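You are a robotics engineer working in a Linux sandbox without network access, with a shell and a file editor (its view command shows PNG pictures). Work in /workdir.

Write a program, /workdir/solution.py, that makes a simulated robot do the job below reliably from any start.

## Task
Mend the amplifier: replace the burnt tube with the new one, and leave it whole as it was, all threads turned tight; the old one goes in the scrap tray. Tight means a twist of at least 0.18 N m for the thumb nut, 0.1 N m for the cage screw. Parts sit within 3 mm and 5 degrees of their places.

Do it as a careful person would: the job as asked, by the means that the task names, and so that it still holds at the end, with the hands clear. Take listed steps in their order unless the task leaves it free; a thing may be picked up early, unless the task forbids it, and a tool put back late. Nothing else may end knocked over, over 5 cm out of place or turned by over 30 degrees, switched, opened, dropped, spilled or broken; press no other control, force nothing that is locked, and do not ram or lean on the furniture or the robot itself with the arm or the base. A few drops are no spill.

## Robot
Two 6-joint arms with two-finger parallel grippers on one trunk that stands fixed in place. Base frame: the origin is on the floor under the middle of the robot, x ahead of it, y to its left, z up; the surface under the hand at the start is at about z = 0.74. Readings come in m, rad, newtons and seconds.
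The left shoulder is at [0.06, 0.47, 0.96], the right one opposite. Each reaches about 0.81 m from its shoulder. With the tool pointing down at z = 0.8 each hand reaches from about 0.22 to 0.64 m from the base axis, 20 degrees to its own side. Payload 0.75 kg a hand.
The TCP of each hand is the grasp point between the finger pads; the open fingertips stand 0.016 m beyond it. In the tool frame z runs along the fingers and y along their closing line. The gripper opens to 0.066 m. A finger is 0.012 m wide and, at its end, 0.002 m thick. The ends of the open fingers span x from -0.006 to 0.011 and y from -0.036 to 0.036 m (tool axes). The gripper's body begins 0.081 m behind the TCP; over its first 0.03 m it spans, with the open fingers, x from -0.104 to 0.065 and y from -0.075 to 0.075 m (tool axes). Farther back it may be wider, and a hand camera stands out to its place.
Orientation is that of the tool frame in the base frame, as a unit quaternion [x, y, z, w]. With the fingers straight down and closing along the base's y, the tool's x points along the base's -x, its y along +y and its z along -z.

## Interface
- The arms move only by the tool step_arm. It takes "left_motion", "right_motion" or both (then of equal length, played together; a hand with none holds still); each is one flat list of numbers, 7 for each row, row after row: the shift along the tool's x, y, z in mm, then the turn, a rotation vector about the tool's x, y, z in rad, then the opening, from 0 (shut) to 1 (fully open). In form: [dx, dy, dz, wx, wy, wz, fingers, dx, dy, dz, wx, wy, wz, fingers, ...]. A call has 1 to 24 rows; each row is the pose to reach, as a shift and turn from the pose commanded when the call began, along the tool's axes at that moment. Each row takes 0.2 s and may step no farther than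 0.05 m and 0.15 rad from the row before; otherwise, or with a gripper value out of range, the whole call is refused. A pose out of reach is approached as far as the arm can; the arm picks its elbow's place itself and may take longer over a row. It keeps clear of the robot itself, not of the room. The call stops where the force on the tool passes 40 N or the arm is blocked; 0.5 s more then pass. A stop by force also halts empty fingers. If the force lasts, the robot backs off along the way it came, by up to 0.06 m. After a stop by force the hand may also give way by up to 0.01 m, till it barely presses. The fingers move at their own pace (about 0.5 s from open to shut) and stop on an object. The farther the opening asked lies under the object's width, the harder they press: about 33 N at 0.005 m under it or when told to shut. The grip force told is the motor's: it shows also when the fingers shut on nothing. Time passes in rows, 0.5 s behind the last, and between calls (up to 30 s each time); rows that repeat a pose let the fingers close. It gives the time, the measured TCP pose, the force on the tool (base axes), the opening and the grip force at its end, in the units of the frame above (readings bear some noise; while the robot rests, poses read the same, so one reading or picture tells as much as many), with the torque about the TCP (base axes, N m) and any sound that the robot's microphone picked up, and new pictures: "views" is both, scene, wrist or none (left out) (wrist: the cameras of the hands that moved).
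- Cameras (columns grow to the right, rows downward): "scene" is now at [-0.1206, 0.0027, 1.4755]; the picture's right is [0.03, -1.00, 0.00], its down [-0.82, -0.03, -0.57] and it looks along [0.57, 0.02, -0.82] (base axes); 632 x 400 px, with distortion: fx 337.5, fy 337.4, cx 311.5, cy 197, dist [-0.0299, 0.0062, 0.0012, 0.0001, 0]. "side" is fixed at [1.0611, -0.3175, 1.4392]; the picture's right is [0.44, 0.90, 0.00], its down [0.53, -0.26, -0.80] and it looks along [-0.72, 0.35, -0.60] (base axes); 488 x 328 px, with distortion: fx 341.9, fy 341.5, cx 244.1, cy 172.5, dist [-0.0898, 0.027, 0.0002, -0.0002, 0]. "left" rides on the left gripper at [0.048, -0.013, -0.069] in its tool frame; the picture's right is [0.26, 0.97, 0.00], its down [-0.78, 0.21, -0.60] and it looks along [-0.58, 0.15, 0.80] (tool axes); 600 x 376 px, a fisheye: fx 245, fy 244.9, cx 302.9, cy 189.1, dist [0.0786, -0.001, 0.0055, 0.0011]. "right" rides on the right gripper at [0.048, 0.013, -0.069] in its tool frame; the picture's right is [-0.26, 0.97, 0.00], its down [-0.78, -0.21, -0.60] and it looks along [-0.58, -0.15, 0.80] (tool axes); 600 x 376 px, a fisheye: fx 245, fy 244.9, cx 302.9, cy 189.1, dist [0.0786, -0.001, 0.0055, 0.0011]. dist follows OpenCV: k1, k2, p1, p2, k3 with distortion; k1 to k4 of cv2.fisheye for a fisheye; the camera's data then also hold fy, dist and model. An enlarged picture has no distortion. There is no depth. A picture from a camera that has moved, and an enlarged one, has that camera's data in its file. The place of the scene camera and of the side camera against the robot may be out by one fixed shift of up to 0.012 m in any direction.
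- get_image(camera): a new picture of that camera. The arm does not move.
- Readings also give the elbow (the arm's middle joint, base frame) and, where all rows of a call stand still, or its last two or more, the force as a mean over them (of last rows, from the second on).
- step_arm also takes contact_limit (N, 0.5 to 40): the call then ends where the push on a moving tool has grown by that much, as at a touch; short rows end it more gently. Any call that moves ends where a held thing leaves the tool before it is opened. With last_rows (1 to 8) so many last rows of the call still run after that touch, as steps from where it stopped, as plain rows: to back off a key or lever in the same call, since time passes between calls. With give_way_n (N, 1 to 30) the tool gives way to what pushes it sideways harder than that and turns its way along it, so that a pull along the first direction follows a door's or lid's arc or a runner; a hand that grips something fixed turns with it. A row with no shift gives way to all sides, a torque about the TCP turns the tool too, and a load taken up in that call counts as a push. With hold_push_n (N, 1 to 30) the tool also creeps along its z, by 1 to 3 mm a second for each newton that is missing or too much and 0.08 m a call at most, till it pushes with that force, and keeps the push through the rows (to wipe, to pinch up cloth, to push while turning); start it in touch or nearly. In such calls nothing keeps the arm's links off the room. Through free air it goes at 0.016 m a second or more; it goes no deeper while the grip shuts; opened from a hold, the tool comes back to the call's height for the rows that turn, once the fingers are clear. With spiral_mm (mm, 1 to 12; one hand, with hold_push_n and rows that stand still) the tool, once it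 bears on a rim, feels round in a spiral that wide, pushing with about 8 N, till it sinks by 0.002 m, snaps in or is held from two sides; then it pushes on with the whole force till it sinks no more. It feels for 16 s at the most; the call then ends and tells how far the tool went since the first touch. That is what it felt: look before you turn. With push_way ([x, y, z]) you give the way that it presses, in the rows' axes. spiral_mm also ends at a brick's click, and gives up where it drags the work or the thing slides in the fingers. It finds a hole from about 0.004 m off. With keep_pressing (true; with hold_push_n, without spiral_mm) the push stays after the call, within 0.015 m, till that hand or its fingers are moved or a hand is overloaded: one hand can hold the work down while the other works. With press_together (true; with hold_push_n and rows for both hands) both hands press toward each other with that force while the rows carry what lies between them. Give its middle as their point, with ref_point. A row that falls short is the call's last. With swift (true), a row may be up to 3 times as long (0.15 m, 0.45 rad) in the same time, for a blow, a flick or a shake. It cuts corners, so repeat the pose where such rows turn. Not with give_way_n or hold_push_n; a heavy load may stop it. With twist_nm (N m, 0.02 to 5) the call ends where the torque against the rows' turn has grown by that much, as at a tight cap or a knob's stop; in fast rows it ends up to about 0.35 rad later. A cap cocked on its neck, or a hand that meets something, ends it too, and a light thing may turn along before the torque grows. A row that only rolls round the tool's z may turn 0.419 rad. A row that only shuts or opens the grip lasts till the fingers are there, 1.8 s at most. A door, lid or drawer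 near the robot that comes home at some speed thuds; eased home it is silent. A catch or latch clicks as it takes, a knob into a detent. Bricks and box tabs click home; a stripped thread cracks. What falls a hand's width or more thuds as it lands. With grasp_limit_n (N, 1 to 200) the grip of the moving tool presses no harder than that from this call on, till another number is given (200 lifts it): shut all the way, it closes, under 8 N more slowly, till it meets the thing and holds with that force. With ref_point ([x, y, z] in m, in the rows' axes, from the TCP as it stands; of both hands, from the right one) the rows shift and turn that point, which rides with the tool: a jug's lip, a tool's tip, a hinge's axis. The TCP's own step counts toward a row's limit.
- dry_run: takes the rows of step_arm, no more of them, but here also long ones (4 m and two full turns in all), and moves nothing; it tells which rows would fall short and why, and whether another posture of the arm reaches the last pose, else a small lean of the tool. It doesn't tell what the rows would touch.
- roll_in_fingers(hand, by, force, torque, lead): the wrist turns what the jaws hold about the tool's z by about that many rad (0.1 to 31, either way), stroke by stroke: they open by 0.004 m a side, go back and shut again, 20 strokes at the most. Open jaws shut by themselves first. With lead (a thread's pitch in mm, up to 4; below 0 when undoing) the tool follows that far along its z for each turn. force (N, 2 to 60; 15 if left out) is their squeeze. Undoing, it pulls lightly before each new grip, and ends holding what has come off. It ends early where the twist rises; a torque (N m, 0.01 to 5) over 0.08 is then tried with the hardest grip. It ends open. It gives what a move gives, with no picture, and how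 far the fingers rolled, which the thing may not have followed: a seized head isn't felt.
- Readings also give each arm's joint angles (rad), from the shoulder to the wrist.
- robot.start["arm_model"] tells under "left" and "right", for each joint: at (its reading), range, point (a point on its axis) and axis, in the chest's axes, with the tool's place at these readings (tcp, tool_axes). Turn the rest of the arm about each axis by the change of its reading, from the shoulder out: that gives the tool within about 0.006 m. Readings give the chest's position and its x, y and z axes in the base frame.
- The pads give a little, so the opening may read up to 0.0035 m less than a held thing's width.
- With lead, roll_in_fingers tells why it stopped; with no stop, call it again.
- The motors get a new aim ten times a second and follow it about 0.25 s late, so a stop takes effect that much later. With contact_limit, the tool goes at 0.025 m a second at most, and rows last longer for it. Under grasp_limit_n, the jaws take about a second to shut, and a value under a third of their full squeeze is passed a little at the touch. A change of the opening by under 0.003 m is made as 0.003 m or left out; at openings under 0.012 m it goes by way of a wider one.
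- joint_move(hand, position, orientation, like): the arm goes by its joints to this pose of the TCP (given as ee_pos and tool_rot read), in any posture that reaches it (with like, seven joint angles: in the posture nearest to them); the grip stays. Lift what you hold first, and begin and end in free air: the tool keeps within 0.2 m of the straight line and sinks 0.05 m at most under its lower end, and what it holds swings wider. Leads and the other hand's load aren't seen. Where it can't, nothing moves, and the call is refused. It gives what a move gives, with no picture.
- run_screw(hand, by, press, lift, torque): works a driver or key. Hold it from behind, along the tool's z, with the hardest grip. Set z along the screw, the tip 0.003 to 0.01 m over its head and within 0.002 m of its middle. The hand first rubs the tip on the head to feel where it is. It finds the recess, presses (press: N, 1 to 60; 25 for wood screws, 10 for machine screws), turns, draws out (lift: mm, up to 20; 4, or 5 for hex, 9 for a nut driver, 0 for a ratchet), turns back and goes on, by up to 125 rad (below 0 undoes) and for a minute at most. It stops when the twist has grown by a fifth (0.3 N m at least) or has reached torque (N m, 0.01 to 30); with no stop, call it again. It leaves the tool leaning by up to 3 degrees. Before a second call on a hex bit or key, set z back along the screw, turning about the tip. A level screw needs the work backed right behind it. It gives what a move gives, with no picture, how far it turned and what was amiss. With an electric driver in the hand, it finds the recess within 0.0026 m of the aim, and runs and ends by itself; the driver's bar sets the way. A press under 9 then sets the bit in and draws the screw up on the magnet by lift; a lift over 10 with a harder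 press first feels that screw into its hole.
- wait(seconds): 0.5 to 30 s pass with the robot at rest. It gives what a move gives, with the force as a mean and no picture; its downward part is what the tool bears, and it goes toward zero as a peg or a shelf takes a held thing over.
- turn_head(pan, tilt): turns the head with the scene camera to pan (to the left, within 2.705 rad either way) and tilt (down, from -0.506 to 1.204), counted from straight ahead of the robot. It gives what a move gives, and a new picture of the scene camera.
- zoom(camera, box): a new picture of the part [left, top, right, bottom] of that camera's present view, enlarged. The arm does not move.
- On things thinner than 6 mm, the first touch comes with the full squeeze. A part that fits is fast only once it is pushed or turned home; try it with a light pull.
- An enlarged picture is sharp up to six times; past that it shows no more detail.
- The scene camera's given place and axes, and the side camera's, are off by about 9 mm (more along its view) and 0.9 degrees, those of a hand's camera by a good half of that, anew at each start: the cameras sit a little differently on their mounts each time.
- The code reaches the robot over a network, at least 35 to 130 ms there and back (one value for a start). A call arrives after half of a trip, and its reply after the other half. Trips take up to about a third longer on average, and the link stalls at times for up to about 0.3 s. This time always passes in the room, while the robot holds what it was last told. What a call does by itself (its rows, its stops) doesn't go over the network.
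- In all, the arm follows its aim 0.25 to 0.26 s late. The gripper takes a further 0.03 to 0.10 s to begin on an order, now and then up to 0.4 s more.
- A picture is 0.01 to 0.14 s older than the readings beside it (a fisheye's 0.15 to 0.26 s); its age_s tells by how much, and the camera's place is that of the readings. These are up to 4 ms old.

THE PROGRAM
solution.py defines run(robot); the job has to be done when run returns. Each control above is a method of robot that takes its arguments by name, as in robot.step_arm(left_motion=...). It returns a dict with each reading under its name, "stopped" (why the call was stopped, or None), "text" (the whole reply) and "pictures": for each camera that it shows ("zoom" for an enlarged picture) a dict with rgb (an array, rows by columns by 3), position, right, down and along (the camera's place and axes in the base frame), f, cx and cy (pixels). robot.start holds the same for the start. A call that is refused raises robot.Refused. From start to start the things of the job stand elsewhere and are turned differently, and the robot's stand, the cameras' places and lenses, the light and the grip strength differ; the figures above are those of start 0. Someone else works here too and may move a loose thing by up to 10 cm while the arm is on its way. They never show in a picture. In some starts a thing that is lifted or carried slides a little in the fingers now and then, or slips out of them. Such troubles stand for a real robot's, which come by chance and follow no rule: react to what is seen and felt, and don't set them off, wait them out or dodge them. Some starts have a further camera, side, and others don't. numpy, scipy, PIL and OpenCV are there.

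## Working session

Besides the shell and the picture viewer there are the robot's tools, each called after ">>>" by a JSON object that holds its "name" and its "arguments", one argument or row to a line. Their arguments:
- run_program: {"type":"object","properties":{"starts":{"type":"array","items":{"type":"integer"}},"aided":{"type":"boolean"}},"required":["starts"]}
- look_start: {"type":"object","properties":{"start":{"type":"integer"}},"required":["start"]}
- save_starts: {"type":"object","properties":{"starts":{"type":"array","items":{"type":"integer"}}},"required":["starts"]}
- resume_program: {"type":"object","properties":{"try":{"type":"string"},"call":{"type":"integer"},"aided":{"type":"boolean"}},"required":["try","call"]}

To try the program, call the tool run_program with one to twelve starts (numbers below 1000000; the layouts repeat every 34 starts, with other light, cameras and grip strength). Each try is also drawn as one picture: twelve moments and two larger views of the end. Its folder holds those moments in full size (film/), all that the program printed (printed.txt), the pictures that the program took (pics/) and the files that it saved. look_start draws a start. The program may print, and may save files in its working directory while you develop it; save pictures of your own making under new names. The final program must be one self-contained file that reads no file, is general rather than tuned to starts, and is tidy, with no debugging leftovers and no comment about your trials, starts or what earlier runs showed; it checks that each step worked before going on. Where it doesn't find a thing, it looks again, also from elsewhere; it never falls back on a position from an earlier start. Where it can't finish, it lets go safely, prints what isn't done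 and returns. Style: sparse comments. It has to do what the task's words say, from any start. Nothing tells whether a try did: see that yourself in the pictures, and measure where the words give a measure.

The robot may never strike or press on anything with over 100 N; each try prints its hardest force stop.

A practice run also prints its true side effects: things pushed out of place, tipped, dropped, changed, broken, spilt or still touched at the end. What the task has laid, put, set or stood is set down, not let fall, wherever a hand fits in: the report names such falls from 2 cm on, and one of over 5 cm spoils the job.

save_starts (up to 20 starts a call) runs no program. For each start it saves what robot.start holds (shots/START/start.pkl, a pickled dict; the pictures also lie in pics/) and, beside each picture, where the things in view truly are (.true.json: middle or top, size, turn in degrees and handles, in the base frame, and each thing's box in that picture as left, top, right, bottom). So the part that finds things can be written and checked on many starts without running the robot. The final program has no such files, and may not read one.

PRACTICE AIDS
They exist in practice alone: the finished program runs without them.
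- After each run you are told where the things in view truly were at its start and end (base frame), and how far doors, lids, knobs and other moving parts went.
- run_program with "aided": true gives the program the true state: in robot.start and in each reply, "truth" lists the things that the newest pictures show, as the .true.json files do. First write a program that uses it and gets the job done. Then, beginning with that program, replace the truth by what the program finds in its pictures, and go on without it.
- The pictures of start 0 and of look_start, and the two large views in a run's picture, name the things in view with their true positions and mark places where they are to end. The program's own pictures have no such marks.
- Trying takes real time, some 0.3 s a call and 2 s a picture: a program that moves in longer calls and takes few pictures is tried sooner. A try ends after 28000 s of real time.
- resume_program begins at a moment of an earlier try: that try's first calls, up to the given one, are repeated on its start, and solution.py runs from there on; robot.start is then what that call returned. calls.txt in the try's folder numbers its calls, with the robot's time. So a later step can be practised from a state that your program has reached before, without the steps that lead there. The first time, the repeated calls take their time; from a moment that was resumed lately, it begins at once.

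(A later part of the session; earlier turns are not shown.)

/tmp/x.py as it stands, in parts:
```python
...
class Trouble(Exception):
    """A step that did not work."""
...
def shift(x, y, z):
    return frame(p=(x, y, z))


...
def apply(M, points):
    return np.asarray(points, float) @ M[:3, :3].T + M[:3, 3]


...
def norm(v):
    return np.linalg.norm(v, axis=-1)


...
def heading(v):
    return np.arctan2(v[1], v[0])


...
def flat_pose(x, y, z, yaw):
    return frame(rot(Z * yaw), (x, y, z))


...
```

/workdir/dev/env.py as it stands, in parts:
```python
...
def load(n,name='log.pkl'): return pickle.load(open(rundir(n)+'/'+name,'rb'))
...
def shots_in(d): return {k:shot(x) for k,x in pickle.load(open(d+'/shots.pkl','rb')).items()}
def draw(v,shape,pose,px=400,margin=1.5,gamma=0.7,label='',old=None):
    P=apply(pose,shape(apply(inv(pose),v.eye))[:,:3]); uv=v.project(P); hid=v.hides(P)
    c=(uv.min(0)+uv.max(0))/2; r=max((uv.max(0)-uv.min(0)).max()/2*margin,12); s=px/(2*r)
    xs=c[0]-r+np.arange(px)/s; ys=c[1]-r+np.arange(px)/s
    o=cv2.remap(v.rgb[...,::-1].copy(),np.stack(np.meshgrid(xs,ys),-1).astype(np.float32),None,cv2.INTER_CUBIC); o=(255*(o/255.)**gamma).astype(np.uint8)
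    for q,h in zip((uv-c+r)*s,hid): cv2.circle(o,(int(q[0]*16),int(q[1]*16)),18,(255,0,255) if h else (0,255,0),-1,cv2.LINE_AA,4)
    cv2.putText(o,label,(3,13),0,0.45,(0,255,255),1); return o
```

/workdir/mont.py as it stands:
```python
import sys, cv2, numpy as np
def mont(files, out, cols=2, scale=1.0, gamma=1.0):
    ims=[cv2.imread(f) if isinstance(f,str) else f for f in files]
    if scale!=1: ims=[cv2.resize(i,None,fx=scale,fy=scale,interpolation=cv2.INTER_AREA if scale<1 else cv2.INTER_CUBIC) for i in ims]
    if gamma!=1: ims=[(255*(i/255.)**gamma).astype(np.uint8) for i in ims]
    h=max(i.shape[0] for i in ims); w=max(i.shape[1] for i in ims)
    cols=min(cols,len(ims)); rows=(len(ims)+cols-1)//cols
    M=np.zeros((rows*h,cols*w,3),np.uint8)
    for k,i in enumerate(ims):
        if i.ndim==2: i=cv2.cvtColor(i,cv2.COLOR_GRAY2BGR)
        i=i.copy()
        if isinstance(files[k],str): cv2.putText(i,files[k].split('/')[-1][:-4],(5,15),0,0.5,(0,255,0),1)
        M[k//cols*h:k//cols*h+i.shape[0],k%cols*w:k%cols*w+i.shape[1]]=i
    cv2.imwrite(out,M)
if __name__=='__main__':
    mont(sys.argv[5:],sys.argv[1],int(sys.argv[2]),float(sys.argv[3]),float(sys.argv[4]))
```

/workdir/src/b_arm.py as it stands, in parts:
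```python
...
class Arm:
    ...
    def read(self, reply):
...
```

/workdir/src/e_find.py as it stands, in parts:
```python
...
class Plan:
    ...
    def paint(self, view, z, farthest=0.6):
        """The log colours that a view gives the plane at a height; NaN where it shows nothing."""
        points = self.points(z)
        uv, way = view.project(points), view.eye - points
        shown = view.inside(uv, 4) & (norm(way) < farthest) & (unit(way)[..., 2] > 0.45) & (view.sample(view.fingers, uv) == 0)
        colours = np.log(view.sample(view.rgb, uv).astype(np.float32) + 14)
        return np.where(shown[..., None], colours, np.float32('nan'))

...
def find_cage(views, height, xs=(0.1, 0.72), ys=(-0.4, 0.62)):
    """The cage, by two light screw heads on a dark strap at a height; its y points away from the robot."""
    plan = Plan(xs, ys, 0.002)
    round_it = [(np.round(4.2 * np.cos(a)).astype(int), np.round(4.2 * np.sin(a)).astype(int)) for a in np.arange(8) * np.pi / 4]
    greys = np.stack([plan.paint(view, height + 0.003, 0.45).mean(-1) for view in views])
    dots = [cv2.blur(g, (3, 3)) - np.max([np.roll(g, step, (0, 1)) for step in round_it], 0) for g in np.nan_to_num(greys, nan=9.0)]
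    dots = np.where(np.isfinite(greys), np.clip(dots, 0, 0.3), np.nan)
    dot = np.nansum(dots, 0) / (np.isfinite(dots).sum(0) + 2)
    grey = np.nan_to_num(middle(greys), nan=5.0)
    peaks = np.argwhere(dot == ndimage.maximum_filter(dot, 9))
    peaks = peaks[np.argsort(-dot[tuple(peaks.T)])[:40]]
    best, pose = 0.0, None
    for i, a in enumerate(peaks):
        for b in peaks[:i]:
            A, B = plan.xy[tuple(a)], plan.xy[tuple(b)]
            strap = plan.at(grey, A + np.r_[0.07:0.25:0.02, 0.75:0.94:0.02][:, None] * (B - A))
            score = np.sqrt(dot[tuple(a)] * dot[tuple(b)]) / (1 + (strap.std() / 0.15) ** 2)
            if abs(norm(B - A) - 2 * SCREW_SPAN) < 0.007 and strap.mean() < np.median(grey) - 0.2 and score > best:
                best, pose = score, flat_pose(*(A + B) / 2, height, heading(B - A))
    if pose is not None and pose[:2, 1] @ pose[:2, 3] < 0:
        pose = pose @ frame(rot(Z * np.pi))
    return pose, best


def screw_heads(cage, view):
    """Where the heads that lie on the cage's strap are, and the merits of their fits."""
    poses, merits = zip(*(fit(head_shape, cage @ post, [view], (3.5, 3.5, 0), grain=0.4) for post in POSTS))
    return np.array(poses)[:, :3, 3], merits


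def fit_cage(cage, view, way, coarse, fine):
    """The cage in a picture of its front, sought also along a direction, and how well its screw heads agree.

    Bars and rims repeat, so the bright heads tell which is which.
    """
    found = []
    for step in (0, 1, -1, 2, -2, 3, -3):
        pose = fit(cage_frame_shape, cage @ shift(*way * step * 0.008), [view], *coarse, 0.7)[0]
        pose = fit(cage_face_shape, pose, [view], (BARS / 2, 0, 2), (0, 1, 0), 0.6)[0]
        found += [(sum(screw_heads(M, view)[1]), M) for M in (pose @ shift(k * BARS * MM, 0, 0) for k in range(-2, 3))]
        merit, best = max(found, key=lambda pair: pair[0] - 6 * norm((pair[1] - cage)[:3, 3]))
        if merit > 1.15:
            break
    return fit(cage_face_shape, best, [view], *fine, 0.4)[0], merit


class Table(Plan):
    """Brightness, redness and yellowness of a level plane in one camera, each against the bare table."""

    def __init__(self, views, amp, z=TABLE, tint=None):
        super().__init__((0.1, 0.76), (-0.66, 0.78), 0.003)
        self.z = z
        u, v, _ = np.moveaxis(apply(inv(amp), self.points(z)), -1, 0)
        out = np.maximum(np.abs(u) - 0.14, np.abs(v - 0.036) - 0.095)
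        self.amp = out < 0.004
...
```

```bash
cd /workdir && sed -n 451,890p src/g_job.py
```

```text
        thread = self.threads[NUT] = Thread(arm, (self.deck @ STUD)[:3, 3], NUT.grip, 0.016, rise)
        arm.set_grip(thread.opening)
        arm.hover(thread.pose(arm.q[5], 0.02 + rise), within=1.5 * MM)
        thread.undo(TURNS + 0.3 - rise / PITCH)
        for _ in range(4):
            thread.take(0.0, 0.003)
            if self.pull_off_stud(NUT, flat_pose(*thread.seat + Z * thread.rise, heading(-arm.pose[:, 0]))):
                return
            thread.undo(1)
        raise Trouble('the thumb nut does not come off')

    def nut_on(self):
        self.put_over_stud(NUT, 0.008)
        self.left.set_grip(self.threads[NUT].opening)

    def do_nut(self):
        arm, thread = self.left, self.threads[NUT]
        arm.set_grip(thread.opening)
        if arm.height() > thread.seat[2] + 0.02:
            arm.travel(thread.pose(0, 0.03), HIGH)
        thread.do_up(0.2)
        self.check_down(thread, nut_shape, self.tight[NUT], 0.016)

    def lift_bar(self):
        arm, bar = self.left, self.deck @ STUD
        grips = [shift(0, 0, -0.010) @ frame(rot(-Y * lean) @ DOWN) @ shift(-2 * MM, 0, -TIP) for lean in np.arange(0, 0.6, 0.02)]
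        grip = next((g for g in grips if arm.bend(moved(bar @ g, Z * 0.045)) > 0.5), grips[-1])
        self.grasp(arm, bar @ grip, bar, BAR.grip, 0.014, 0.012)
        if not self.pull_off_stud(BAR, bar):
            arm.let_go(BAR.grip + 0.012)
            raise Trouble('the retainer bar does not come off')

    def bar_on(self):
        self.put_over_stud(BAR, 0.017)
        self.left.let_go(BAR.grip + 0.012)

    # ------------------------------------------------------------ the tubes

    def tube_tops(self):
        """How light it is at the top of each socket's tube."""
        views = self.look_about(self.left, (self.deck @ STUD)[:3, 3], 0.945)
        cap = np.vstack([ring(13 * np.sin(a), 61 + 13 * np.cos(a))[:, :3] for a in (0.2, 0.4, 0.6)])
        return [np.median([view.sample(view.grey, view.project(apply(self.deck @ socket, cap))) for view in views]) for socket in SOCKETS]

    def find_burnt(self):
        """The burnt tube is the one whose mirror top has gone white."""
        light = self.tube_tops()
        note('light', light)
        self.burnt, self.white, self.part = int(np.argmax(light)), max(light), None

    def seat_room(self, grip):
        """The room round the left hand at a pose on the socket's tube; none if it cannot get there."""
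        socket = self.deck @ SOCKETS[self.burnt]
        others = amp_boxes(self.deck) + [box(self.deck @ SOCKETS[1 - self.burnt], (28, 28, 76), (0, 0, 38))]
        pose = socket @ grip
        return clearance(apply(pose, hand_points(GLASS + 0.012)), others) * all(self.left.reaches(moved(pose, Z * up), 0.15) for up in (0, 0.05))

    def seat_grip(self):
        return max((frame(rot(Z * turn)) @ END_GRIP for turn in np.arange(0, 2 * np.pi, np.pi / 8)), key=self.seat_room)

    def pull_tube(self):
        arm, socket = self.left, self.deck @ SOCKETS[self.burnt]
        self.grasp(arm, socket @ self.seat_grip(), socket, GLASS, 0.034, 0.012)
        start = arm.pose
        for force in (8, 14, 20, 26, 32):
            arm.push(-force, hold=1)
            if (arm.pose - start)[2, 3] > 0.005:
                break
        else:
            arm.push(0)
            arm.let_go(GLASS + 0.012)
            raise Trouble('the tube does not come out')
        self.plugged = False
        arm.go(arm.raised(start, 0.06), step=0.012)

    def present(self, arm):
        """Carry the held tube to where it changes hands."""
        pose = MEETING @ inv(spun(arm.held, -X if arm is self.left else Z))
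        arm.travel(pose, 1.02, step=0.02, hold=1)

    def see_tube(self, shape, guess, views, shifts, turns, grain=0.3):
        """A fit whose y is toward the first camera; the tube keeps the roll of the guess."""
        start = spun(guess, views[0].eye - guess[:3, 3])
        # The discs inside the glass look like the rim of the base, so the search sets out from several heights.
        fits = [fit(shape, start @ shift(0, 0, up * MM), views, (*shifts[:2], 3), turns, grain) for up in np.arange(2 - shifts[2], shifts[2], 4)]
        pose, merit = max(fits, key=lambda found: found[1] - 4 * abs((inv(start) @ found[0])[1, 3]))
        return spun(pose, guess[:3, 1]), merit

    def side_view(self, tube):
        return self.cell.zoom(self.right, apply(tube, Z * 0.016), 0.05)

    def take_by_base(self):
        """The right hand takes hold of the tube that the left one presents."""
        arm, giver = self.right, self.left
        tube, views = giver.pose @ giver.held, []
        grip = lambda back: spun(tube, MEETING[:3, 1]) @ SIDE_GRIP @ shift(0, 0, -back)
        arm.set_grip(OPEN)
        for back, reach in ((0.075, 14), (0.04, 4)):
            arm.travel(grip(back), 1.03 if norm((grip(back) - arm.pose)[:3, 3]) > 0.08 else 0, hold=2)
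            views.append(self.side_view(tube))
            tube, merit = self.see_tube(tube_foot_shape, tube, views[::-1], (reach, reach / 2, reach), (0, reach / 2, 0))
        if merit < 0.25:
            raise Trouble('the tube is not in the left hand')
        arm.go(grip(0), step=0.015)
        arm.hover(grip(0), within=1.2 * MM)
        arm.set_grip(0)
        if not arm.holds(BASE):
            raise Trouble('the right hand did not get hold')
        arm.held = inv(arm.pose) @ tube
        arm.held[1, 3] = 0

    def withdraw(self, arm, back=0.05):
        arm.set_grip(OPEN)
        arm.go(arm.pose @ shift(0, 0, -back), step=0.015, hold=1)

    def hand_to_right(self):
        self.present(self.left)
        self.take_by_base()
        self.withdraw(self.left)
        self.rest(self.left)

    def bring_down(self, spots, boxes, width):
        """Lower the right hand's tube till it lies at one of some level poses."""
        arm, hand, ways = self.right, hand_points(width + 0.01), []
        held = spun(arm.held, Z) @ shift(0, 0, 0.03)
        for spot in spots:
            for pitch in np.radians([0, -12, 12, -24, 24]):
                for roll in np.radians(range(-45, 46, 15)):
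                    pose = spot @ frame(rot(Y * (1.62 + pitch)) @ rot(Z * (roll - np.pi / 2))) @ inv(held)
                    points = apply(pose, np.vstack([apply(arm.held, TUBE_POINTS), hand]))
                    up = spot[2, 3] - points[:, 2].min()
                    ways.append((up + 0.004 * abs(roll) - 2 * min(clearance(points + Z * up, boxes), 0.01), moved(pose, Z * up)))
        pose = self.first_possible(arm, ways)
        arm.travel(arm.raised(pose, 0.05), HIGH, step=0.02)
        arm.hover(moved(pose, Z * 0.036), within=2.5 * MM)
        if arm.lower(pose, 0.003) > 0.012:
            arm.go(arm.raised(pose, 0.06))
            raise Trouble('something is in the way of the tube')

    def lay_down(self, width):
        """Lay the right hand's tube on bare table."""
        arm = self.right
        spots = sorted(self.tables[arm].free_spots(90, 60, np.arange(8) * np.pi / 4, 0.02),
                       key=lambda spot: 0.3 * norm(spot[0][:2, 3] - (0.36, -0.34)) - min(spot[1], 0.05))
        self.bring_down([spot for spot, _ in spots[:24]], self.obstacles(arm), width)
        arm.let_go(width + 0.01, 0.05)

    def first_possible(self, arm, ways):
        """Of some costs and poses near the table, the cheapest pose that the hand can take."""
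        asked = 0
        for _, pose in sorted(ways, key=lambda way: way[0]):
            if asked < 60 and all(arm.reaches(moved(pose, Z * up)) for up in (0, 0.05)):
                asked += 1
                if arm.allowed(pose):
                    return pose
        raise Trouble(f'the {arm.side} hand cannot get there')

    def locate_tray(self):
        """The tray as it stands now, seen past the tube in the right hand."""
        arm = self.right
        see = lambda views: find_tray(self.table_in(arm, views, TABLE + 0.032), views)
        tray, merit = see(self.views[arm])
        if merit > 0.35:
            yaw = heading(tray[:3, 3] - arm.chain.points[1]) - np.pi / 2
            arm.travel(arm.leaned(frame(down(yaw), tray[:3, 3] + Z * 0.21) @ shift(0.01, -0.14, 0)), HIGH, hold=2)
            tray, merit = see([self.cell.look(arm)])
        if merit < 0.45:
            tray, merit = see(self.survey(arm))
        if merit < 0.35:
            raise Trouble('the scrap tray is not in sight')
        return tray

    def scrap_tube(self):
        arm, tray = self.right, self.locate_tray()
        rim = [box(tray, size, np.multiply(middle, (s, s, 1))) for s in (1, -1) for size, middle in (((6, 140, 32), (52, 0, -16)), ((110, 6, 32), (0, 67, -16)))]
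        spots = [tray @ flat_pose(0, y, -0.028, yaw) for yaw in np.arange(12) * np.pi / 6 for y in (0, 0.014, -0.014)]
        self.bring_down(spots, rim + self.obstacles(arm), BASE)
        view = self.cell.look(arm)
        floor = apply(tray, np.mgrid[-0.046:0.047:0.004, -0.062:0.063:0.004, -0.028:-0.027].reshape(3, -1).T)
        uv = view.project(floor[view.inside(view.project(floor)) & ~view.hides(floor)])
        _, green, blue = np.log(view.sample(view.rgb, uv) + 14.0).T
        note('yellow', len(uv), np.percentile(green - blue - self.tables[arm].tint[1], [10, 30, 50, 90]))
        if np.mean(green - blue - self.tables[arm].tint[1] > 0.25) < 0.7:
            arm.go(arm.raised(arm.pose, 0.06))
            raise Trouble('the scrap tray is not under the tube')
        arm.let_go(BASE + 0.01, 0.05)

    def locate_tube(self, views, skip):
        """A loose tube, checked by a close look, and a map of the table round it; skip tells where not to look in a map."""
        arm, refuted = self.right, []
        xy = self.tables[arm].xy
        for attempt in range(8):
            allowed = np.all([norm(xy - arm.chain.points[1, :2]) < 0.68] + [norm(xy - spot) > 0.03 for spot in refuted], 0)
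            table = self.table_in(arm, views, TABLE + 0.015)
            guess = find_tube(table, views, allowed & ~skip(table))[0]
            for _ in range(2 * (guess is not None)):
                spot = apply(guess, Z * 0.03)
                close = self.look_about(arm, spot, 0.93)
                table = self.table_in(arm, close, TABLE + 0.015)
                guess, merit = find_tube(table, close, allowed & ~skip(table) & (norm(xy - spot[:2]) < 0.14))
                note('close', merit)
                if guess is None:
                    break
                if norm((apply(guess, Z * 0.03) - spot)[:2]) < 0.04:
                    sharp = [self.cell.zoom(arm, apply(guess, Z * 0.03), 0.055)]
                    if fit(tube_shape, guess, sharp, (2, 2, 2), (2, 2, 0), 0.3)[1] > 0.36:
                        return guess, table
                    refuted.append(spot[:2])
                    break
            if attempt % 2:
                views, refuted = self.survey(arm), refuted if attempt < 5 else []
        raise Trouble('the tube is not in sight')

    def tube_grips(self, tube, table):
        """Costs and poses of the right hand on a loose tube: across its base, or else on its glass."""
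        axis = apply(tube, np.outer(np.linspace(-0.01, 0.07, 17), Z))[:, :2]
        apart = norm(table.xy[:, :, None] - axis).min(-1)
        tall = (table.yellow > 0.4) | (table.red > 0.3) | ((table.bright < -0.45) & (table.red + table.yellow < -0.1) & (apart > 0.028))
        heights = TABLE + ndimage.maximum_filter(np.maximum(0.02 * (table.yellow > 0.08), 0.033 * tall) * ~table.amp, 2)
        boxes, ways = self.obstacles(self.right), []
        other = apply(END_GRIP, hand_points(0.045))
        for site, width, extra in ((0.0, BASE, 0.0), (0.034, GLASS, 0.012)):
            hand = hand_points(width + 0.012)
            for pitch in np.radians([0, -15, 15, -30, 30, -50]):
                for flip in (0, np.pi):
                    grip = shift(0, 0, site) @ SIDE_GRIP @ about(PADS, Y * pitch) @ about(PADS, Z * flip)
                    if not site and norm(apply(grip, hand)[:, None] - apply(frame(rot(Z * np.pi / 2)), other)).min() < 0.015:
                        continue
                    for roll in np.radians(range(-180, 180, 12)):
                        for back in (0, 0.004, 0.007):
                            pose = spun(tube, -Z) @ frame(rot(Z * roll)) @ grip @ shift(0, 0, -back)
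                            if pose[2, 2] < -0.62:
                                points = apply(pose, hand)
                                crowding = max(0, (table.at(heights, points) - points[:, 2]).max() + 0.002) + max(0, 0.01 - clearance(points, boxes))
                                ways.append((3 * crowding + extra + 0.3 * back + 0.006 * norm(pose[:2, 2]) + 0.0003 * flip, pose))
        return ways

    def take_up(self, tube, table):
        """Lift a loose tube with the right hand; tells whether that holds it by its base."""
        arm = self.right
        pose = self.first_possible(arm, self.tube_grips(tube, table))
        width = BASE if apply(inv(tube) @ pose, PADS)[2] < 0.025 else GLASS
        note('grip', width, np.degrees(pose[:2, 2]).round(1), (inv(tube) @ pose)[:3].round(3).tolist())
        self.grasp(arm, pose, tube, width, 0.034, 0.012, 1.5 * MM)
        arm.go(moved(arm.pose, Z * 0.03), step=0.008, hold=1)
        return width == BASE

    def last_views(self):
        """Pictures in which to look for a loose tube first."""
        self.rest(self.left)
        return self.views[self.right] if self.cell.fallen is None else self.look_about(self.right, self.cell.fallen[:3, 3], 0.96)

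    def pick_tube(self):
        """Get the new tube into the right hand, by its base."""
        views = self.last_views()
        for _ in range(3):
            if self.take_up(*self.locate_tube(views, lambda table: table.tray)):
                return
            self.lay_down(GLASS)
            views = self.look_about(self.right, self.right.pose[:3, 3], 0.95)
        raise Trouble('the base of the new tube is out of reach')

    def take_by_top(self, grip=None):
        """The left hand takes hold of the tube that the right one presents."""
        arm, giver = self.left, self.right
        tube, views = giver.pose @ giver.held, []
        arm.set_grip(OPEN)
        away = spun(tube, MEETING[:3, 0]) @ END_GRIP @ shift(0, 0, -0.045)
        if norm((arm.pose - away)[:3, 3]) > 0.06:
            arm.travel(away, 1.05)
        else:
            arm.go(arm.rolled(away, arm.q[5]))
        for roll in arm.three_rolls():
            arm.roll(roll, hold=1)
            views.append(self.cell.zoom(arm, apply(tube, Z * 0.04), 0.045))
        tube, merit = self.see_tube(tube_shape, tube, views, (10, 10, 10), (8, 8, 0), 0.5)
        if merit < 0.35:
            raise Trouble('the tube is not in the right hand')
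        pose = arm.rolled(tube @ END_GRIP @ shift(0.003, 0, 0), arm.q[5]) @ shift(-0.003, 0, 0) if grip is None else tube @ grip
        arm.roll(arm.need(pose)[5])
        arm.go(pose, step=0.015)
        arm.hover(pose, within=1.0 * MM)
        arm.set_grip(0)
        if not arm.holds(GLASS):
            raise Trouble('the left hand did not get hold')
        arm.held = inv(arm.pose) @ tube

    def inspect_tube(self):
        """Turn the left hand's tube before the right camera to learn how it sits and where its key line is."""
        arm, rows, misses, line = self.left, [], [], np.zeros(180)
        outward = ring(1 / MM, 0, count=180)[:, :3]
        wall = 0.0167 * outward + Z * np.linspace(0.0025, 0.0145, 9)[:, None, None]
        for roll in np.linspace(2.62, -2.62, 6) * (1 if arm.q[5] > 0 else -1):
            arm.roll(roll, hold=2)
            guess = arm.pose @ arm.held
            view = self.side_view(guess)
            tube, merit = self.see_tube(tube_foot_shape, guess, [view], (8, 4, 12), (0, 8, 0))
            if merit > 0.3:
                local, front = inv(guess) @ tube, unit(apply(inv(tube), view.eye) * [1, 1, 0])
                across = np.cross(Z, front)
                rows.append([*across[:2], 1])
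                misses.append([local[:3, 3] @ across, local[:3, 2] @ across, local[2, 3]])
                strip = np.log(view.sample(view.grey, view.project(apply(tube, wall))) + 14)
                lighter = np.sort(strip - np.maximum(np.roll(strip, 8, 1), np.roll(strip, -8, 1)), 0)[1]
                line += (lighter - 0.35).clip(0) * (outward @ front - 0.45).clip(0)
        if len(rows) < 5 or not line.any():
            raise Trouble('the key line of the tube is not in sight')
        offset, slant, _ = np.linalg.lstsq(rows, misses, rcond=None)[0].T
        note('misses', (np.array(misses) * 1000).round(1).tolist(), offset * 1000, np.degrees(slant), line.argmax() * 2, line[line > 0])
        key = (line * (outward @ outward[line.argmax()] > 0.96)) @ outward
        arm.held = arm.held @ spun(frame(rot(swing(Z, [*slant[:2], 1])), (*offset[:2], np.median(misses, 0)[2])), -key)

    def hand_to_left(self):
        """Get the new tube into the left hand so that it can be plugged in."""
        self.present(self.right)
        grip = None
        for _ in range(4):
            self.take_by_top(grip)
            self.withdraw(self.right, 0.045)
            self.inspect_tube()
            held = self.left.held
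            note('room', self.seat_room(inv(held)), np.degrees(norm(held[:2, 2])), apply(held, Z * 0.048))
            if self.seat_room(inv(held)) > 0.005 and norm(held[:2, 2]) < 0.06 and norm(apply(held, Z * 0.048) - (0.003, 0, 0.014)) < 0.007:
                return
            grip = self.seat_grip()
            self.left.roll(self.left.need(spun(self.left.pose, MEETING[:3, 0]))[5])
            self.take_by_base()
            self.withdraw(self.left, 0.045)
        raise Trouble('the new tube does not sit well in the fingers')

    def plug_tube(self):
        """Push the left hand's tube into the socket; tells whether it snapped home."""
        arm, socket = self.left, self.deck @ SOCKETS[self.burnt]
        pose, foot = socket @ inv(arm.held), arm.held[:3, 3]
        self.rest(self.right)
        arm.travel(moved(pose, Z * 0.05), HIGH, step=0.02)
        self.cell.snapped = False
        if self.insert(arm, pose, foot, 0.014) < 0.0085:
            for force in (9, 12, 15, 18, 21):
                if not (self.cell.snapped or self.cell.cut):
                    arm.push(force, foot, hold=1)
        self.plugged = self.cell.snapped
        if self.plugged:
            arm.push(0, foot)
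            arm.let_go(GLASS + 0.012, 0.06)
        else:
            arm.go(moved(pose, Z * 0.05), step=0.008)
        return self.plugged

    def key_turn(self):
        """How far the head camera sees the plugged tube turned from the socket's mark."""
        socket = self.head_error @ self.deck @ SOCKETS[self.burnt]
        for _ in range(2):
            seen, merit = fit(tube_key_shape, socket, [self.cell.zoom(None, apply(socket, Z * 0.01), 0.05)], (6, 6, 0), (0, 0, 12), 0.25)
            if merit > 0.6:
                break
            self.rest(self.left)
        note('key', np.degrees(gap(socket, seen)[5]), merit)
        return gap(socket, seen)[5] * (merit > 0.45)

    def scrap_burnt(self):
        arm = self.right
        if arm.held is None and self.left.held is None:
            if self.cell.fallen is None or self.tube_tops()[self.burnt] > 0.8 * self.white:
                self.pull_tube()
            else:
                views = self.views[arm]
                new = find_tube(self.table_in(arm, views, TABLE + 0.015), views, True)[0]
                tube, table = self.locate_tube(self.last_views(), lambda table: norm(table.xy - apply(new, Z * 0.03)[:2]) < 0.025)
                if table.at(table.tray * 1.0, apply(tube, Z * 0.03)[None])[0] > 0.5:
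                    return
                self.take_up(tube, table)
        if self.left.held is not None:
            self.hand_to_right()
        self.scrap_tube()

    def fit_new(self):
        if not self.plugged:
            if self.left.held is not None:
                self.hand_to_right()
            if self.right.held is None:
                self.pick_tube()
            self.hand_to_left()
        for _ in range(3):
            if not (self.plugged or self.plug_tube() or self.plug_tube()):
                break
            turn = self.key_turn()
            if abs(turn) < np.radians(2.8):
                return
            self.pull_tube()
            self.left.held = self.left.held @ frame(rot(Z * turn))
        raise Trouble('the new tube does not go into its socket the right way')

    # ------------------------------------------------------------ the whole job

    def steps(self):
        return [('calibrate the arms', self.calibrate), ('find the amplifier', self.find_amp),
                ('undo the left cage screw', partial(self.undo_screw, 0)), ('undo the right cage screw', partial(self.undo_screw, 1)),
                *[(f'take the {part.name} off', partial(self.take_off, part)) for part in (CAGE, NUT, BAR)],
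                ('tell which tube is burnt', self.find_burnt), ('put the burnt tube in the scrap tray', self.scrap_burnt),
                ('plug the new tube in', self.fit_new), ('put the retainer bar back', self.bar_on),
                ('put the thumb nut back', self.nut_on), ('tighten the thumb nut', self.do_nut), ('put the cage back', self.cage_on),
                ('tighten the left cage screw', partial(self.do_screw, 0)), ('tighten the right cage screw', partial(self.do_screw, 1))]

    def attempt(self, text, step, tries=5):
        self.cell.fallen = None
        for again in range(tries):
            try:
                if again:
                    self.back_off()
                step()
                return True
            except Exception as trouble:
                print(f'{text}: {trouble}')
                note('TROUBLE', trouble)
        return False

    def back_off(self):
        """Draw empty hands back along their fingers, and lift what the others hold."""
        for arm in sorted(self.cell.arms, key=lambda arm: arm.held is not None):
            if arm.held is None and arm.height() < 1.04:
                arm.set_grip(max(arm.width + 0.012, 0.03))
                arm.go(arm.leaned(arm.pose @ shift(0, 0, -0.04), 0.22), step=0.012)
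            elif arm.height() < HIGH:
                arm.go(arm.raised(arm.pose, 0.04), step=0.012)

    def empty_hands(self):
        if self.left.held is not None:
            self.park(self.part) if self.part else self.hand_to_right()
        if self.right.held is not None:
            self.lay_down(BASE)

    def clear_hands(self):
        for arm in self.cell.arms:
            self.rest(arm)
```

```bash
cd /workdir && ls runs/078_start263 && grep -n '^#' runs/078_start263/log.txt | grep -v miss | head -20; cat dev/t_cagefit.py; cat runs/078_start263/printed.txt | head -20
```

```text
calls.txt
ck_75.6_cal.pkl
f
film
film.png
fits.pkl
log.txt
pics
printed.txt
shots.pkl
solution.py
1:# ===== cal
65:# ===== amp
66:# fit0 cage_shape v=6 at [408.4 107.1 918.6] moved [-0.6  0.1 -1.4] [ 0.   0.  -0.7] merit 0.62
67:# fit1 cage_shape v=6 at [409.4 107.9 918.9] moved [ 0.4  0.9 -1.1] [ 0.  0. -1.] merit 0.57
74:# seat 0.7424710648938613 [-5.7205 -2.515  -4.1323 -4.1966  2.0809 -1.1857]
75:# TROUBLE the head camera does not make out the cage Trouble ['find_amp:77', 'note_seat:355']
76:# fit19 cage_shape v=6 at [408.4 107.1 918.6] moved [-0.6  0.1 -1.4] [ 0.   0.  -0.7] merit 0.62
77:# fit20 cage_shape v=6 at [409.4 107.9 918.9] moved [ 0.4  0.9 -1.1] [ 0.  0. -1.] merit 0.57
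84:# seat 0.7327650239486636 [-5.2458 -2.4727 -4.6968 -3.9178  5.3959 -1.8707]
85:# TROUBLE the head camera does not make out the cage Trouble ['find_amp:77', 'note_seat:355']
86:# fit38 cage_shape v=6 at [408.4 107.1 918.6] moved [-0.6  0.1 -1.4] [ 0.   0.  -0.7] merit 0.62
87:# fit39 cage_shape v=6 at [409.4 107.9 918.9] moved [ 0.4  0.9 -1.1] [ 0.  0. -1.] merit 0.57
94:# seat 0.7213230513770849 [-5.443  -2.4511 -4.4245 -4.3074  3.5655 -1.0704]
95:# TROUBLE the head camera does not make out the cage Trouble ['find_amp:77', 'note_seat:355']
96:# fit57 cage_shape v=6 at [408.4 107.1 918.6] moved [-0.6  0.1 -1.4] [ 0.   0.  -0.7] merit 0.62
97:# fit58 cage_shape v=6 at [409.4 107.9 918.9] moved [ 0.4  0.9 -1.1] [ 0.  0. -1.] merit 0.57
104:# seat 0.7293047903161873 [-5.4022 -2.5333 -4.3942 -2.1166  2.8707 -1.0429]
105:# TROUBLE the head camera does not make out the cage Trouble ['find_amp:77', 'note_seat:355']
106:# fit76 cage_shape v=6 at [408.4 107.1 918.6] moved [-0.6  0.1 -1.4] [ 0.   0.  -0.7] merit 0.62
107:# fit77 cage_shape v=6 at [409.4 107.9 918.9] moved [ 0.4  0.9 -1.1] [ 0.  0. -1.] merit 0.57
exec(open('/workdir/dev/env.py').read())
rng=np.random.default_rng(0)
for d in sorted(_g.glob('runs/077_*')+_g.glob('runs/065_*')):
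    try: F=pickle.load(open(d+'/fits.pkl','rb')); S=shots_in(d)
    except Exception as e: print(d,e); continue
    out=[]; n=0
    for i,f in enumerate(F):
        if f['name']=='cage_frame_shape' and len(f['views'])==1 and f['shifts'][0]>=12:
            v=S[f['views'][0]]; seat=f['shifts'][1]>20
            if not seat:
                n+=1
                if n>4: continue
            t=time.time()
            if seat: M,q=fit_cage(f['guess'],v,Y,((20,6,0),(0,0,2)),((2.5,6,6),(1,1,1)),0.006)
            else: M,q=fit_cage(f['guess'],v,Z,((14,0,6),(0,6,0)),((2,0,2),(0.6,1,1)))
            old=next(g for g in F[i+2:] if g['name'] in('cage_face_shape','cage_front_shape'))['pose']
            out.append(f"{'S' if seat else ''}{q:.2f}/{norm((M-old)[:3,3])*1000:.0f}/{time.time()-t:.1f}s")
    print(d[5:],*out,flush=True)
find the amplifier: the head camera does not make out the cage
   at call 53 ('Trouble', ['find_amp:77', 'note_seat:355'])
find the amplifier: the head camera does not make out the cage
   at call 59 ('Trouble', ['find_amp:77', 'note_seat:355'])
find the amplifier: the head camera does not make out the cage
   at call 65 ('Trouble', ['find_amp:77', 'note_seat:355'])
find the amplifier: the head camera does not make out the cage
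   at call 71 ('Trouble', ['find_amp:77', 'note_seat:355'])
find the amplifier: the head camera does not make out the cage
   at call 77 ('Trouble', ['find_amp:77', 'note_seat:355'])
GAVE UP at amp
['cal@47'] t=131 n=77 real=134 cpu=28
off: stopped in row 6 (left hand): the force on the tool passed its limit at 40 N (the readings are from after the stop)
   at call 84 ('Trouble', ['<lambda>:12', 'take_off:214', 'lift:207', 'lift_cage:380', 'go:292', 'drive:289'])
off: stopped in row 4 (left hand): the force on the tool passed its limit at 44 N (the readings are from after the stop)
   at call 85 ('Trouble', ['back_off:875', 'go:292', 'drive:289'])
off: stopped in row 4 (left hand): the force on the tool passed its limit at 45 N (the readings are from after the stop)
   at call 86 ('Trouble', ['back_off:875', 'go:292', 'drive:289'])
off: stopped in row 4 (left hand): the force on the tool passed its limit at 45 N (the readings are from after the stop)
   at call 87 ('Trouble', ['back_off:875', 'go:292', 'drive:289'])
```

```bash
cd /workdir && cat > dev/t_seat.py <<'EOF'
exec(open('/workdir/dev/env.py').read())
d='runs/078_start263'
F=pickle.load(open(d+'/fits.pkl','rb')); S=shots_in(d)
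f=next(f for f in F if f['name']=='cage_frame_shape' and f['shifts'][0]>=12)
v=S[f['views'][0]]; cage=f['guess']; ims=[]
print(v.size,v.focal)
for step in (0,1,-1,2,-2,3,-3):
    pose,q=fit(cage_frame_shape, cage @ shift(*Y*step*0.008), [v], (20,6,0),(0,0,2), 0.7)
    p2,q2=fit(cage_face_shape, pose, [v], (BARS / 2, 0, 2), (0, 1, 0), 0.6)
    print(step,(inv(cage)@pose)[:3,3]*1000,round(q,2),(inv(cage)@p2)[:3,3]*1000,round(q2,2),[round(sum(screw_heads(p2@shift(k*BARS*MM,0,0),v)[1]),2) for k in range(-2,3)])
    if step in (0,1,2,3): ims.append(draw(v,cage_face_shape,p2,600,1.2))
cv2.imwrite('v/a.png',np.vstack([np.hstack(ims[:2]),np.hstack(ims[2:])]))
EOF
rm -f v/a.png; python dev/t_seat.py
```

```text
[632 396] [1308.8 1308.8]
0 [2.2304 6.4196 0.    ] 0.52 [-1.68    6.4001 -0.0318] 0.37 [0.37, 0.53, 0.65, 0.55, 0.45]
1 [2.1656 6.3793 0.    ] 0.52 [-1.7427  6.3638  0.0216] 0.37 [0.37, 0.53, 0.65, 0.55, 0.44]
-1 [ 5.1494 -9.4158  0.    ] 0.42 [ 3.0061 -9.426   0.0264] 0.34 [0.41, 0.41, 0.74, 0.49, 0.53]
2 [2.2164 6.5266 0.    ] 0.52 [1.2999 6.5243 0.0047] 0.36 [0.46, 0.62, 0.54, 0.47, 0.48]
-2 [ 5.0618 -9.4668  0.    ] 0.42 [ 2.7239 -9.476  -0.1038] 0.35 [0.41, 0.48, 0.74, 0.49, 0.56]
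3 [-10.3326  22.7795   0.    ] 0.39 [-9.7582 22.7854  0.0241] 0.25 [0.23, 0.27, 0.43, 0.46, 0.37]
-3 [ 5.052  -9.5122  0.    ] 0.42 [ 2.6276 -9.5229 -0.0315] 0.35 [0.43, 0.48, 0.73, 0.49, 0.56]
```

View /workdir/v/a.png

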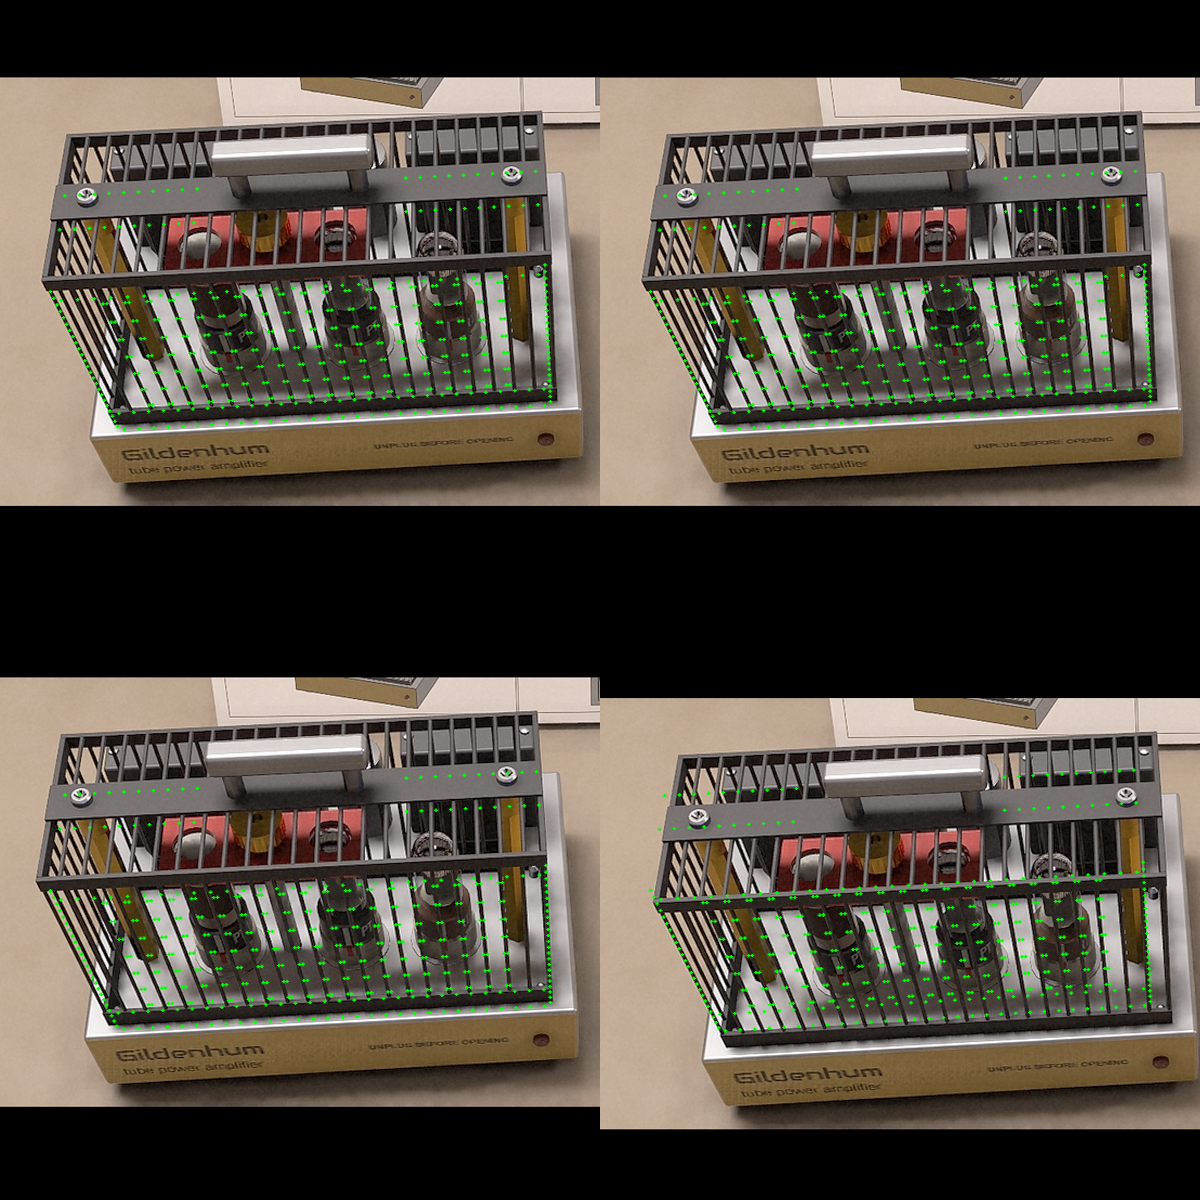

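```bash
cd /workdir && cp -r src old/src_078 && python - <<'EOF'
import re
p='src/e_find.py'; s=open(p).read()
s=s.replace("greys = np.stack([plan.paint(view, height + 0.003, 0.45).mean(-1) for view in views])","greys = np.stack([plan.paint(view, height + 0.003, 0.45 if view.tool is not None else 1.0).mean(-1) for view in views])")
s=s.replace("if abs(norm(B - A) - 2 * SCREW_SPAN) < 0.007 and","if abs(norm(B - A) - 2 * SCREW_SPAN) < 0.007 + 0.004 * (len(views) == 1) and")
a=s.index("def fit_cage("); b=s.index("class Table(Plan)")
s=s[:a]+'''def seated_cage(view):
    """The cage on the amplifier in one picture of its front; the span of its screw heads tells the depth."""
    pose = find_cage([view], STRAP)[0]
    if pose is None:
        raise Trouble('the head camera does not make out the cage')
    for _ in range(2):
        heads = screw_heads(pose, view)[0]
        heads = view.eye + (heads - view.eye) * 2 * SCREW_SPAN / norm(heads[1] - heads[0])
        pose = flat_pose(*heads.mean(0), heading(heads[1] - heads[0]))
    return fit(cage_face_shape, pose, [view], (2.5, 4, 4), (1.5, 1, 1), 0.4)[0]


def held_cage(guess, view):
    """The cage near a guess in a picture of its front, and how well its screw heads agree.

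    Bars and rims repeat, so the bright heads tell which is which.
    """
    found = []
    for step in (0, 1, -1, 2, -2, 3, -3):
        pose = fit(cage_frame_shape, guess @ shift(0, 0, step * 0.008), [view], (14, 0, 6), (0, 6, 0), 0.7)[0]
        pose = fit(cage_face_shape, pose, [view], (BARS / 2, 0, 2), (0, 1, 0), 0.6)[0]
        found += [(sum(screw_heads(M, view)[1]), M) for M in (pose @ shift(k * BARS * MM, 0, 0) for k in range(-2, 3))]
        merit, best = max(found, key=lambda pair: pair[0] - 6 * norm((pair[1] - guess)[:3, 3]))
        if merit > 1.15:
            break
    return fit(cage_face_shape, best, [view], (2, 0, 2), (0.6, 1, 1), 0.4)[0], merit


'''+s[b:]
open(p,'w').write(s)
EOF
cat > dev/t_seat.py <<'EOF'
exec(open('/workdir/dev/env.py').read())
for d in sorted(_g.glob('runs/077_*')+_g.glob('runs/065_*')+_g.glob('runs/078_*')+_g.glob('runs/059_*')):
    try: F=pickle.load(open(d+'/fits.pkl','rb')); S=shots_in(d)
    except Exception as e: print(d,e); continue
    for i,f in enumerate(F):
        if f['name']=='cage_frame_shape' and len(f['views'])==1 and f['shifts'][0]>=20 and S[f['views'][0]].tool is None:
            v=S[f['views'][0]]; t=time.time()
            try: M=seated_cage(v)
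            except Trouble as e: print(d,e); break
            g=gap(f['guess'],M)
            print(d[5:],(g[:3]*1000).round(1),np.degrees(g[3:]).round(1),'heads',np.round(screw_heads(M,v)[1],2),((screw_heads(M,v)[0]-apply(M,[p[:3,3] for p in POSTS]))*1000).round(1)[:,:2].ravel(),'face',round(fit(cage_face_shape,M,[v],(0.5,0,0),grain=0.4)[1],2),'dot',round(find_cage([v],STRAP)[1],3),f'{time.time()-t:.1f}s',flush=True)
            break
EOF
python dev/t_seat.py
```

```text
059_start103 [-12.6  18.3  -1.5] [ 0.4  0.7 -0.1] heads [0.72 0.77] [ 5.   0.6  5.4 -1. ] face 0.71 dot 0.096 0.2s
059_start106 [  4.3  10.5 -11.6] [-0.5  0.5  0.1] heads [0.83 0.6 ] [4.6 2.2 5.1 0.6] face 0.63 dot 0.045 0.2s
059_start113 [-0.2  6.2  7.9] [ 0.1 -0.2  0.6] heads [0.74 0.76] [ 6.1  0.6  6.4 -1.4] face 0.69 dot 0.094 0.2s
059_start117 [-35.6 -31.6 -30.1] [ 0.   0.1 58.4] heads [0.29 0.3 ] [ 0.7 -1.5  0.4  1.2] face 0.13 dot 0.019 0.2s
059_start123 [ -8.7 -11.9   2.2] [-0.2  0.5  0.1] heads [0.79 0.85] [5.  2.5 4.5 0.4] face 0.75 dot 0.097 0.2s
059_start141 [-27.    2.   -1.4] [  0.3   0.1 -30.7] heads [0.4  0.23] [-0.5 -1.1  1.3 -2. ] face 0.16 dot 0.012 0.2s
059_start147 [-51.4  -6.6  -3.5] [-0.1 -0.3 50.5] heads [0.25 0.49] [-1.1 -0.7 -1.4 -0.8] face 0.16 dot 0.011 0.2s
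059_start68 [-26.1  -3.4  -6.2] [-0.3  0.3 -2.7] heads [0.27 0.42] [ 1.9 -0.9  0.8 -1.1] face 0.16 dot 0.012 0.2s
065_start103 [-11.7  17.6  -1.7] [0.4 0.6 0.6] heads [0.74 0.74] [ 5.4  1.1  4.8 -0.6] face 0.71 dot 0.096 0.2s
065_start181 [20.9 -2.8  7. ] [ 0.3  2.6 -0.6] heads [0.19 0.23] [-2.6  2.7 -1.9  0.5] face 0.55 dot 0.091 0.2s
065_start200 [-0.6 -3.2 -3.9] [-0.1  0.2  0.1] heads [0.84 0.85] [4.7 1.9 4.5 0.5] face 0.75 dot 0.099 0.2s
065_start201 [-27.1 -47.3 -14.7] [ 0.4 -0.2 24.6] heads [0.39 0.42] [ 0.   1.  -0.5  0.4] face 0.08 dot 0.027 0.2s
065_start218 [ -3.5 -17.4   9.1] [-0.1  0.6 -0.1] heads [0.81 0.84] [6.2 2.  5.7 0.1] face 0.66 dot 0.099 0.2s
065_start219 [-24.6  -3.1   3.1] [-0.3 -0.3 19.3] heads [0.37 0.81] [-1.1  3.1 -0.4  3.5] face 0.24 dot 0.013 0.2s
065_start235 [ -32.3 -130.3    4.4] [ -0.   -0.1 -96.3] heads [0.56 0.29] [ 2.8 -2.2 -0.  -4.5] face 0.09 dot 0.016 0.2s
065_start263 [-7.9 -2.3 -1. ] [ 0.4  0.2 15.4] heads [0.32 0.83] [-1.3 -3.4  2.6 -2.7] face 0.27 dot 0.008 0.2s
065_start287 [-25.6 -15.5  11.4] [ 0.1 -0.  14.1] heads [0.41 0.83] [-1.5 -1.3 -1.2 -1.1] face 0.24 dot 0.015 0.2s
065_start299 [ 16.8 -16.4 -16.4] [  0.3   0.4 -25.3] heads [0.52 0.4 ] [-0.1 -1.  -0.9  0.2] face 0.18 dot 0.012 0.2s
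077_start306 [  7.5 -18.   -4.2] [-0.3  0.8 -0.1] heads [0.77 0.82] [5.9 2.3 5.7 0.5] face 0.73 dot 0.079 0.2s
077_start307 [-13.4  15.9  -2.6] [ 1.   0.8 -0.7] heads [0.23 0.2 ] [-0.8 -2.1  0.6  1.9] face 0.71 dot 0.089 0.2s
077_start308 [-0.6  8.4 -1.2] [ 0.4  0.2 -0.1] heads [0.83 0.84] [ 5.5  1.2  5.4 -0.3] face 0.72 dot 0.096 0.2s
077_start310 [ 5.9  5.3 13.5] [-0.   1.   0.1] heads [0.85 0.23] [4.9 2.2 0.2 1.3] face 0.63 dot 0.033 0.2s
077_start317 [ 32.8 -15.4  -4.1] [-0.3  0.7  0.3] heads [0.48 0.47] [-1.9 -0.   4.1  0.9] face 0.23 dot 0.017 0.2s
077_start321 [-52.5 -46.  -11.8] [-0.4  0.1 51.6] heads [0.25 0.65] [-1.1  1.3 -2.6  1.3] face 0.13 dot 0.018 0.2s
078_start263 [-2.2 -1.7 16.5] [-0.2  0.5 -0. ] heads [0.81 0.83] [ 0.2  0.2  0.5 -0. ] face 0.69 dot 0.099 0.2s
078_start310 [ 7.9  6.3 11.2] [-0.   0.1  0.1] heads [0.84 0.78] [ 0.8 -0.1  0.8  0. ] face 0.65 dot 0.087 0.2s
078_start317 [-13.4  -2.4  15.2] [-0.4  0.1  0.4] heads [0.83 0.81] [ 0.3 -0.1  0.1 -0.4] face 0.72 dot 0.093 0.2s
078_start320 [ 18.  -15.1   6.7] [ 0.2  0.2 -1.2] heads [0.81 0.82] [ 0.3  0.   0.5 -0. ] face 0.66 dot 0.097 0.2s
078_start321 [ 3.2 -3.7  8.1] [-0.1  0.7 -0. ] heads [0.8 0.8] [0.5 0.2 0.3 0. ] face 0.65 dot 0.098 0.3s
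```

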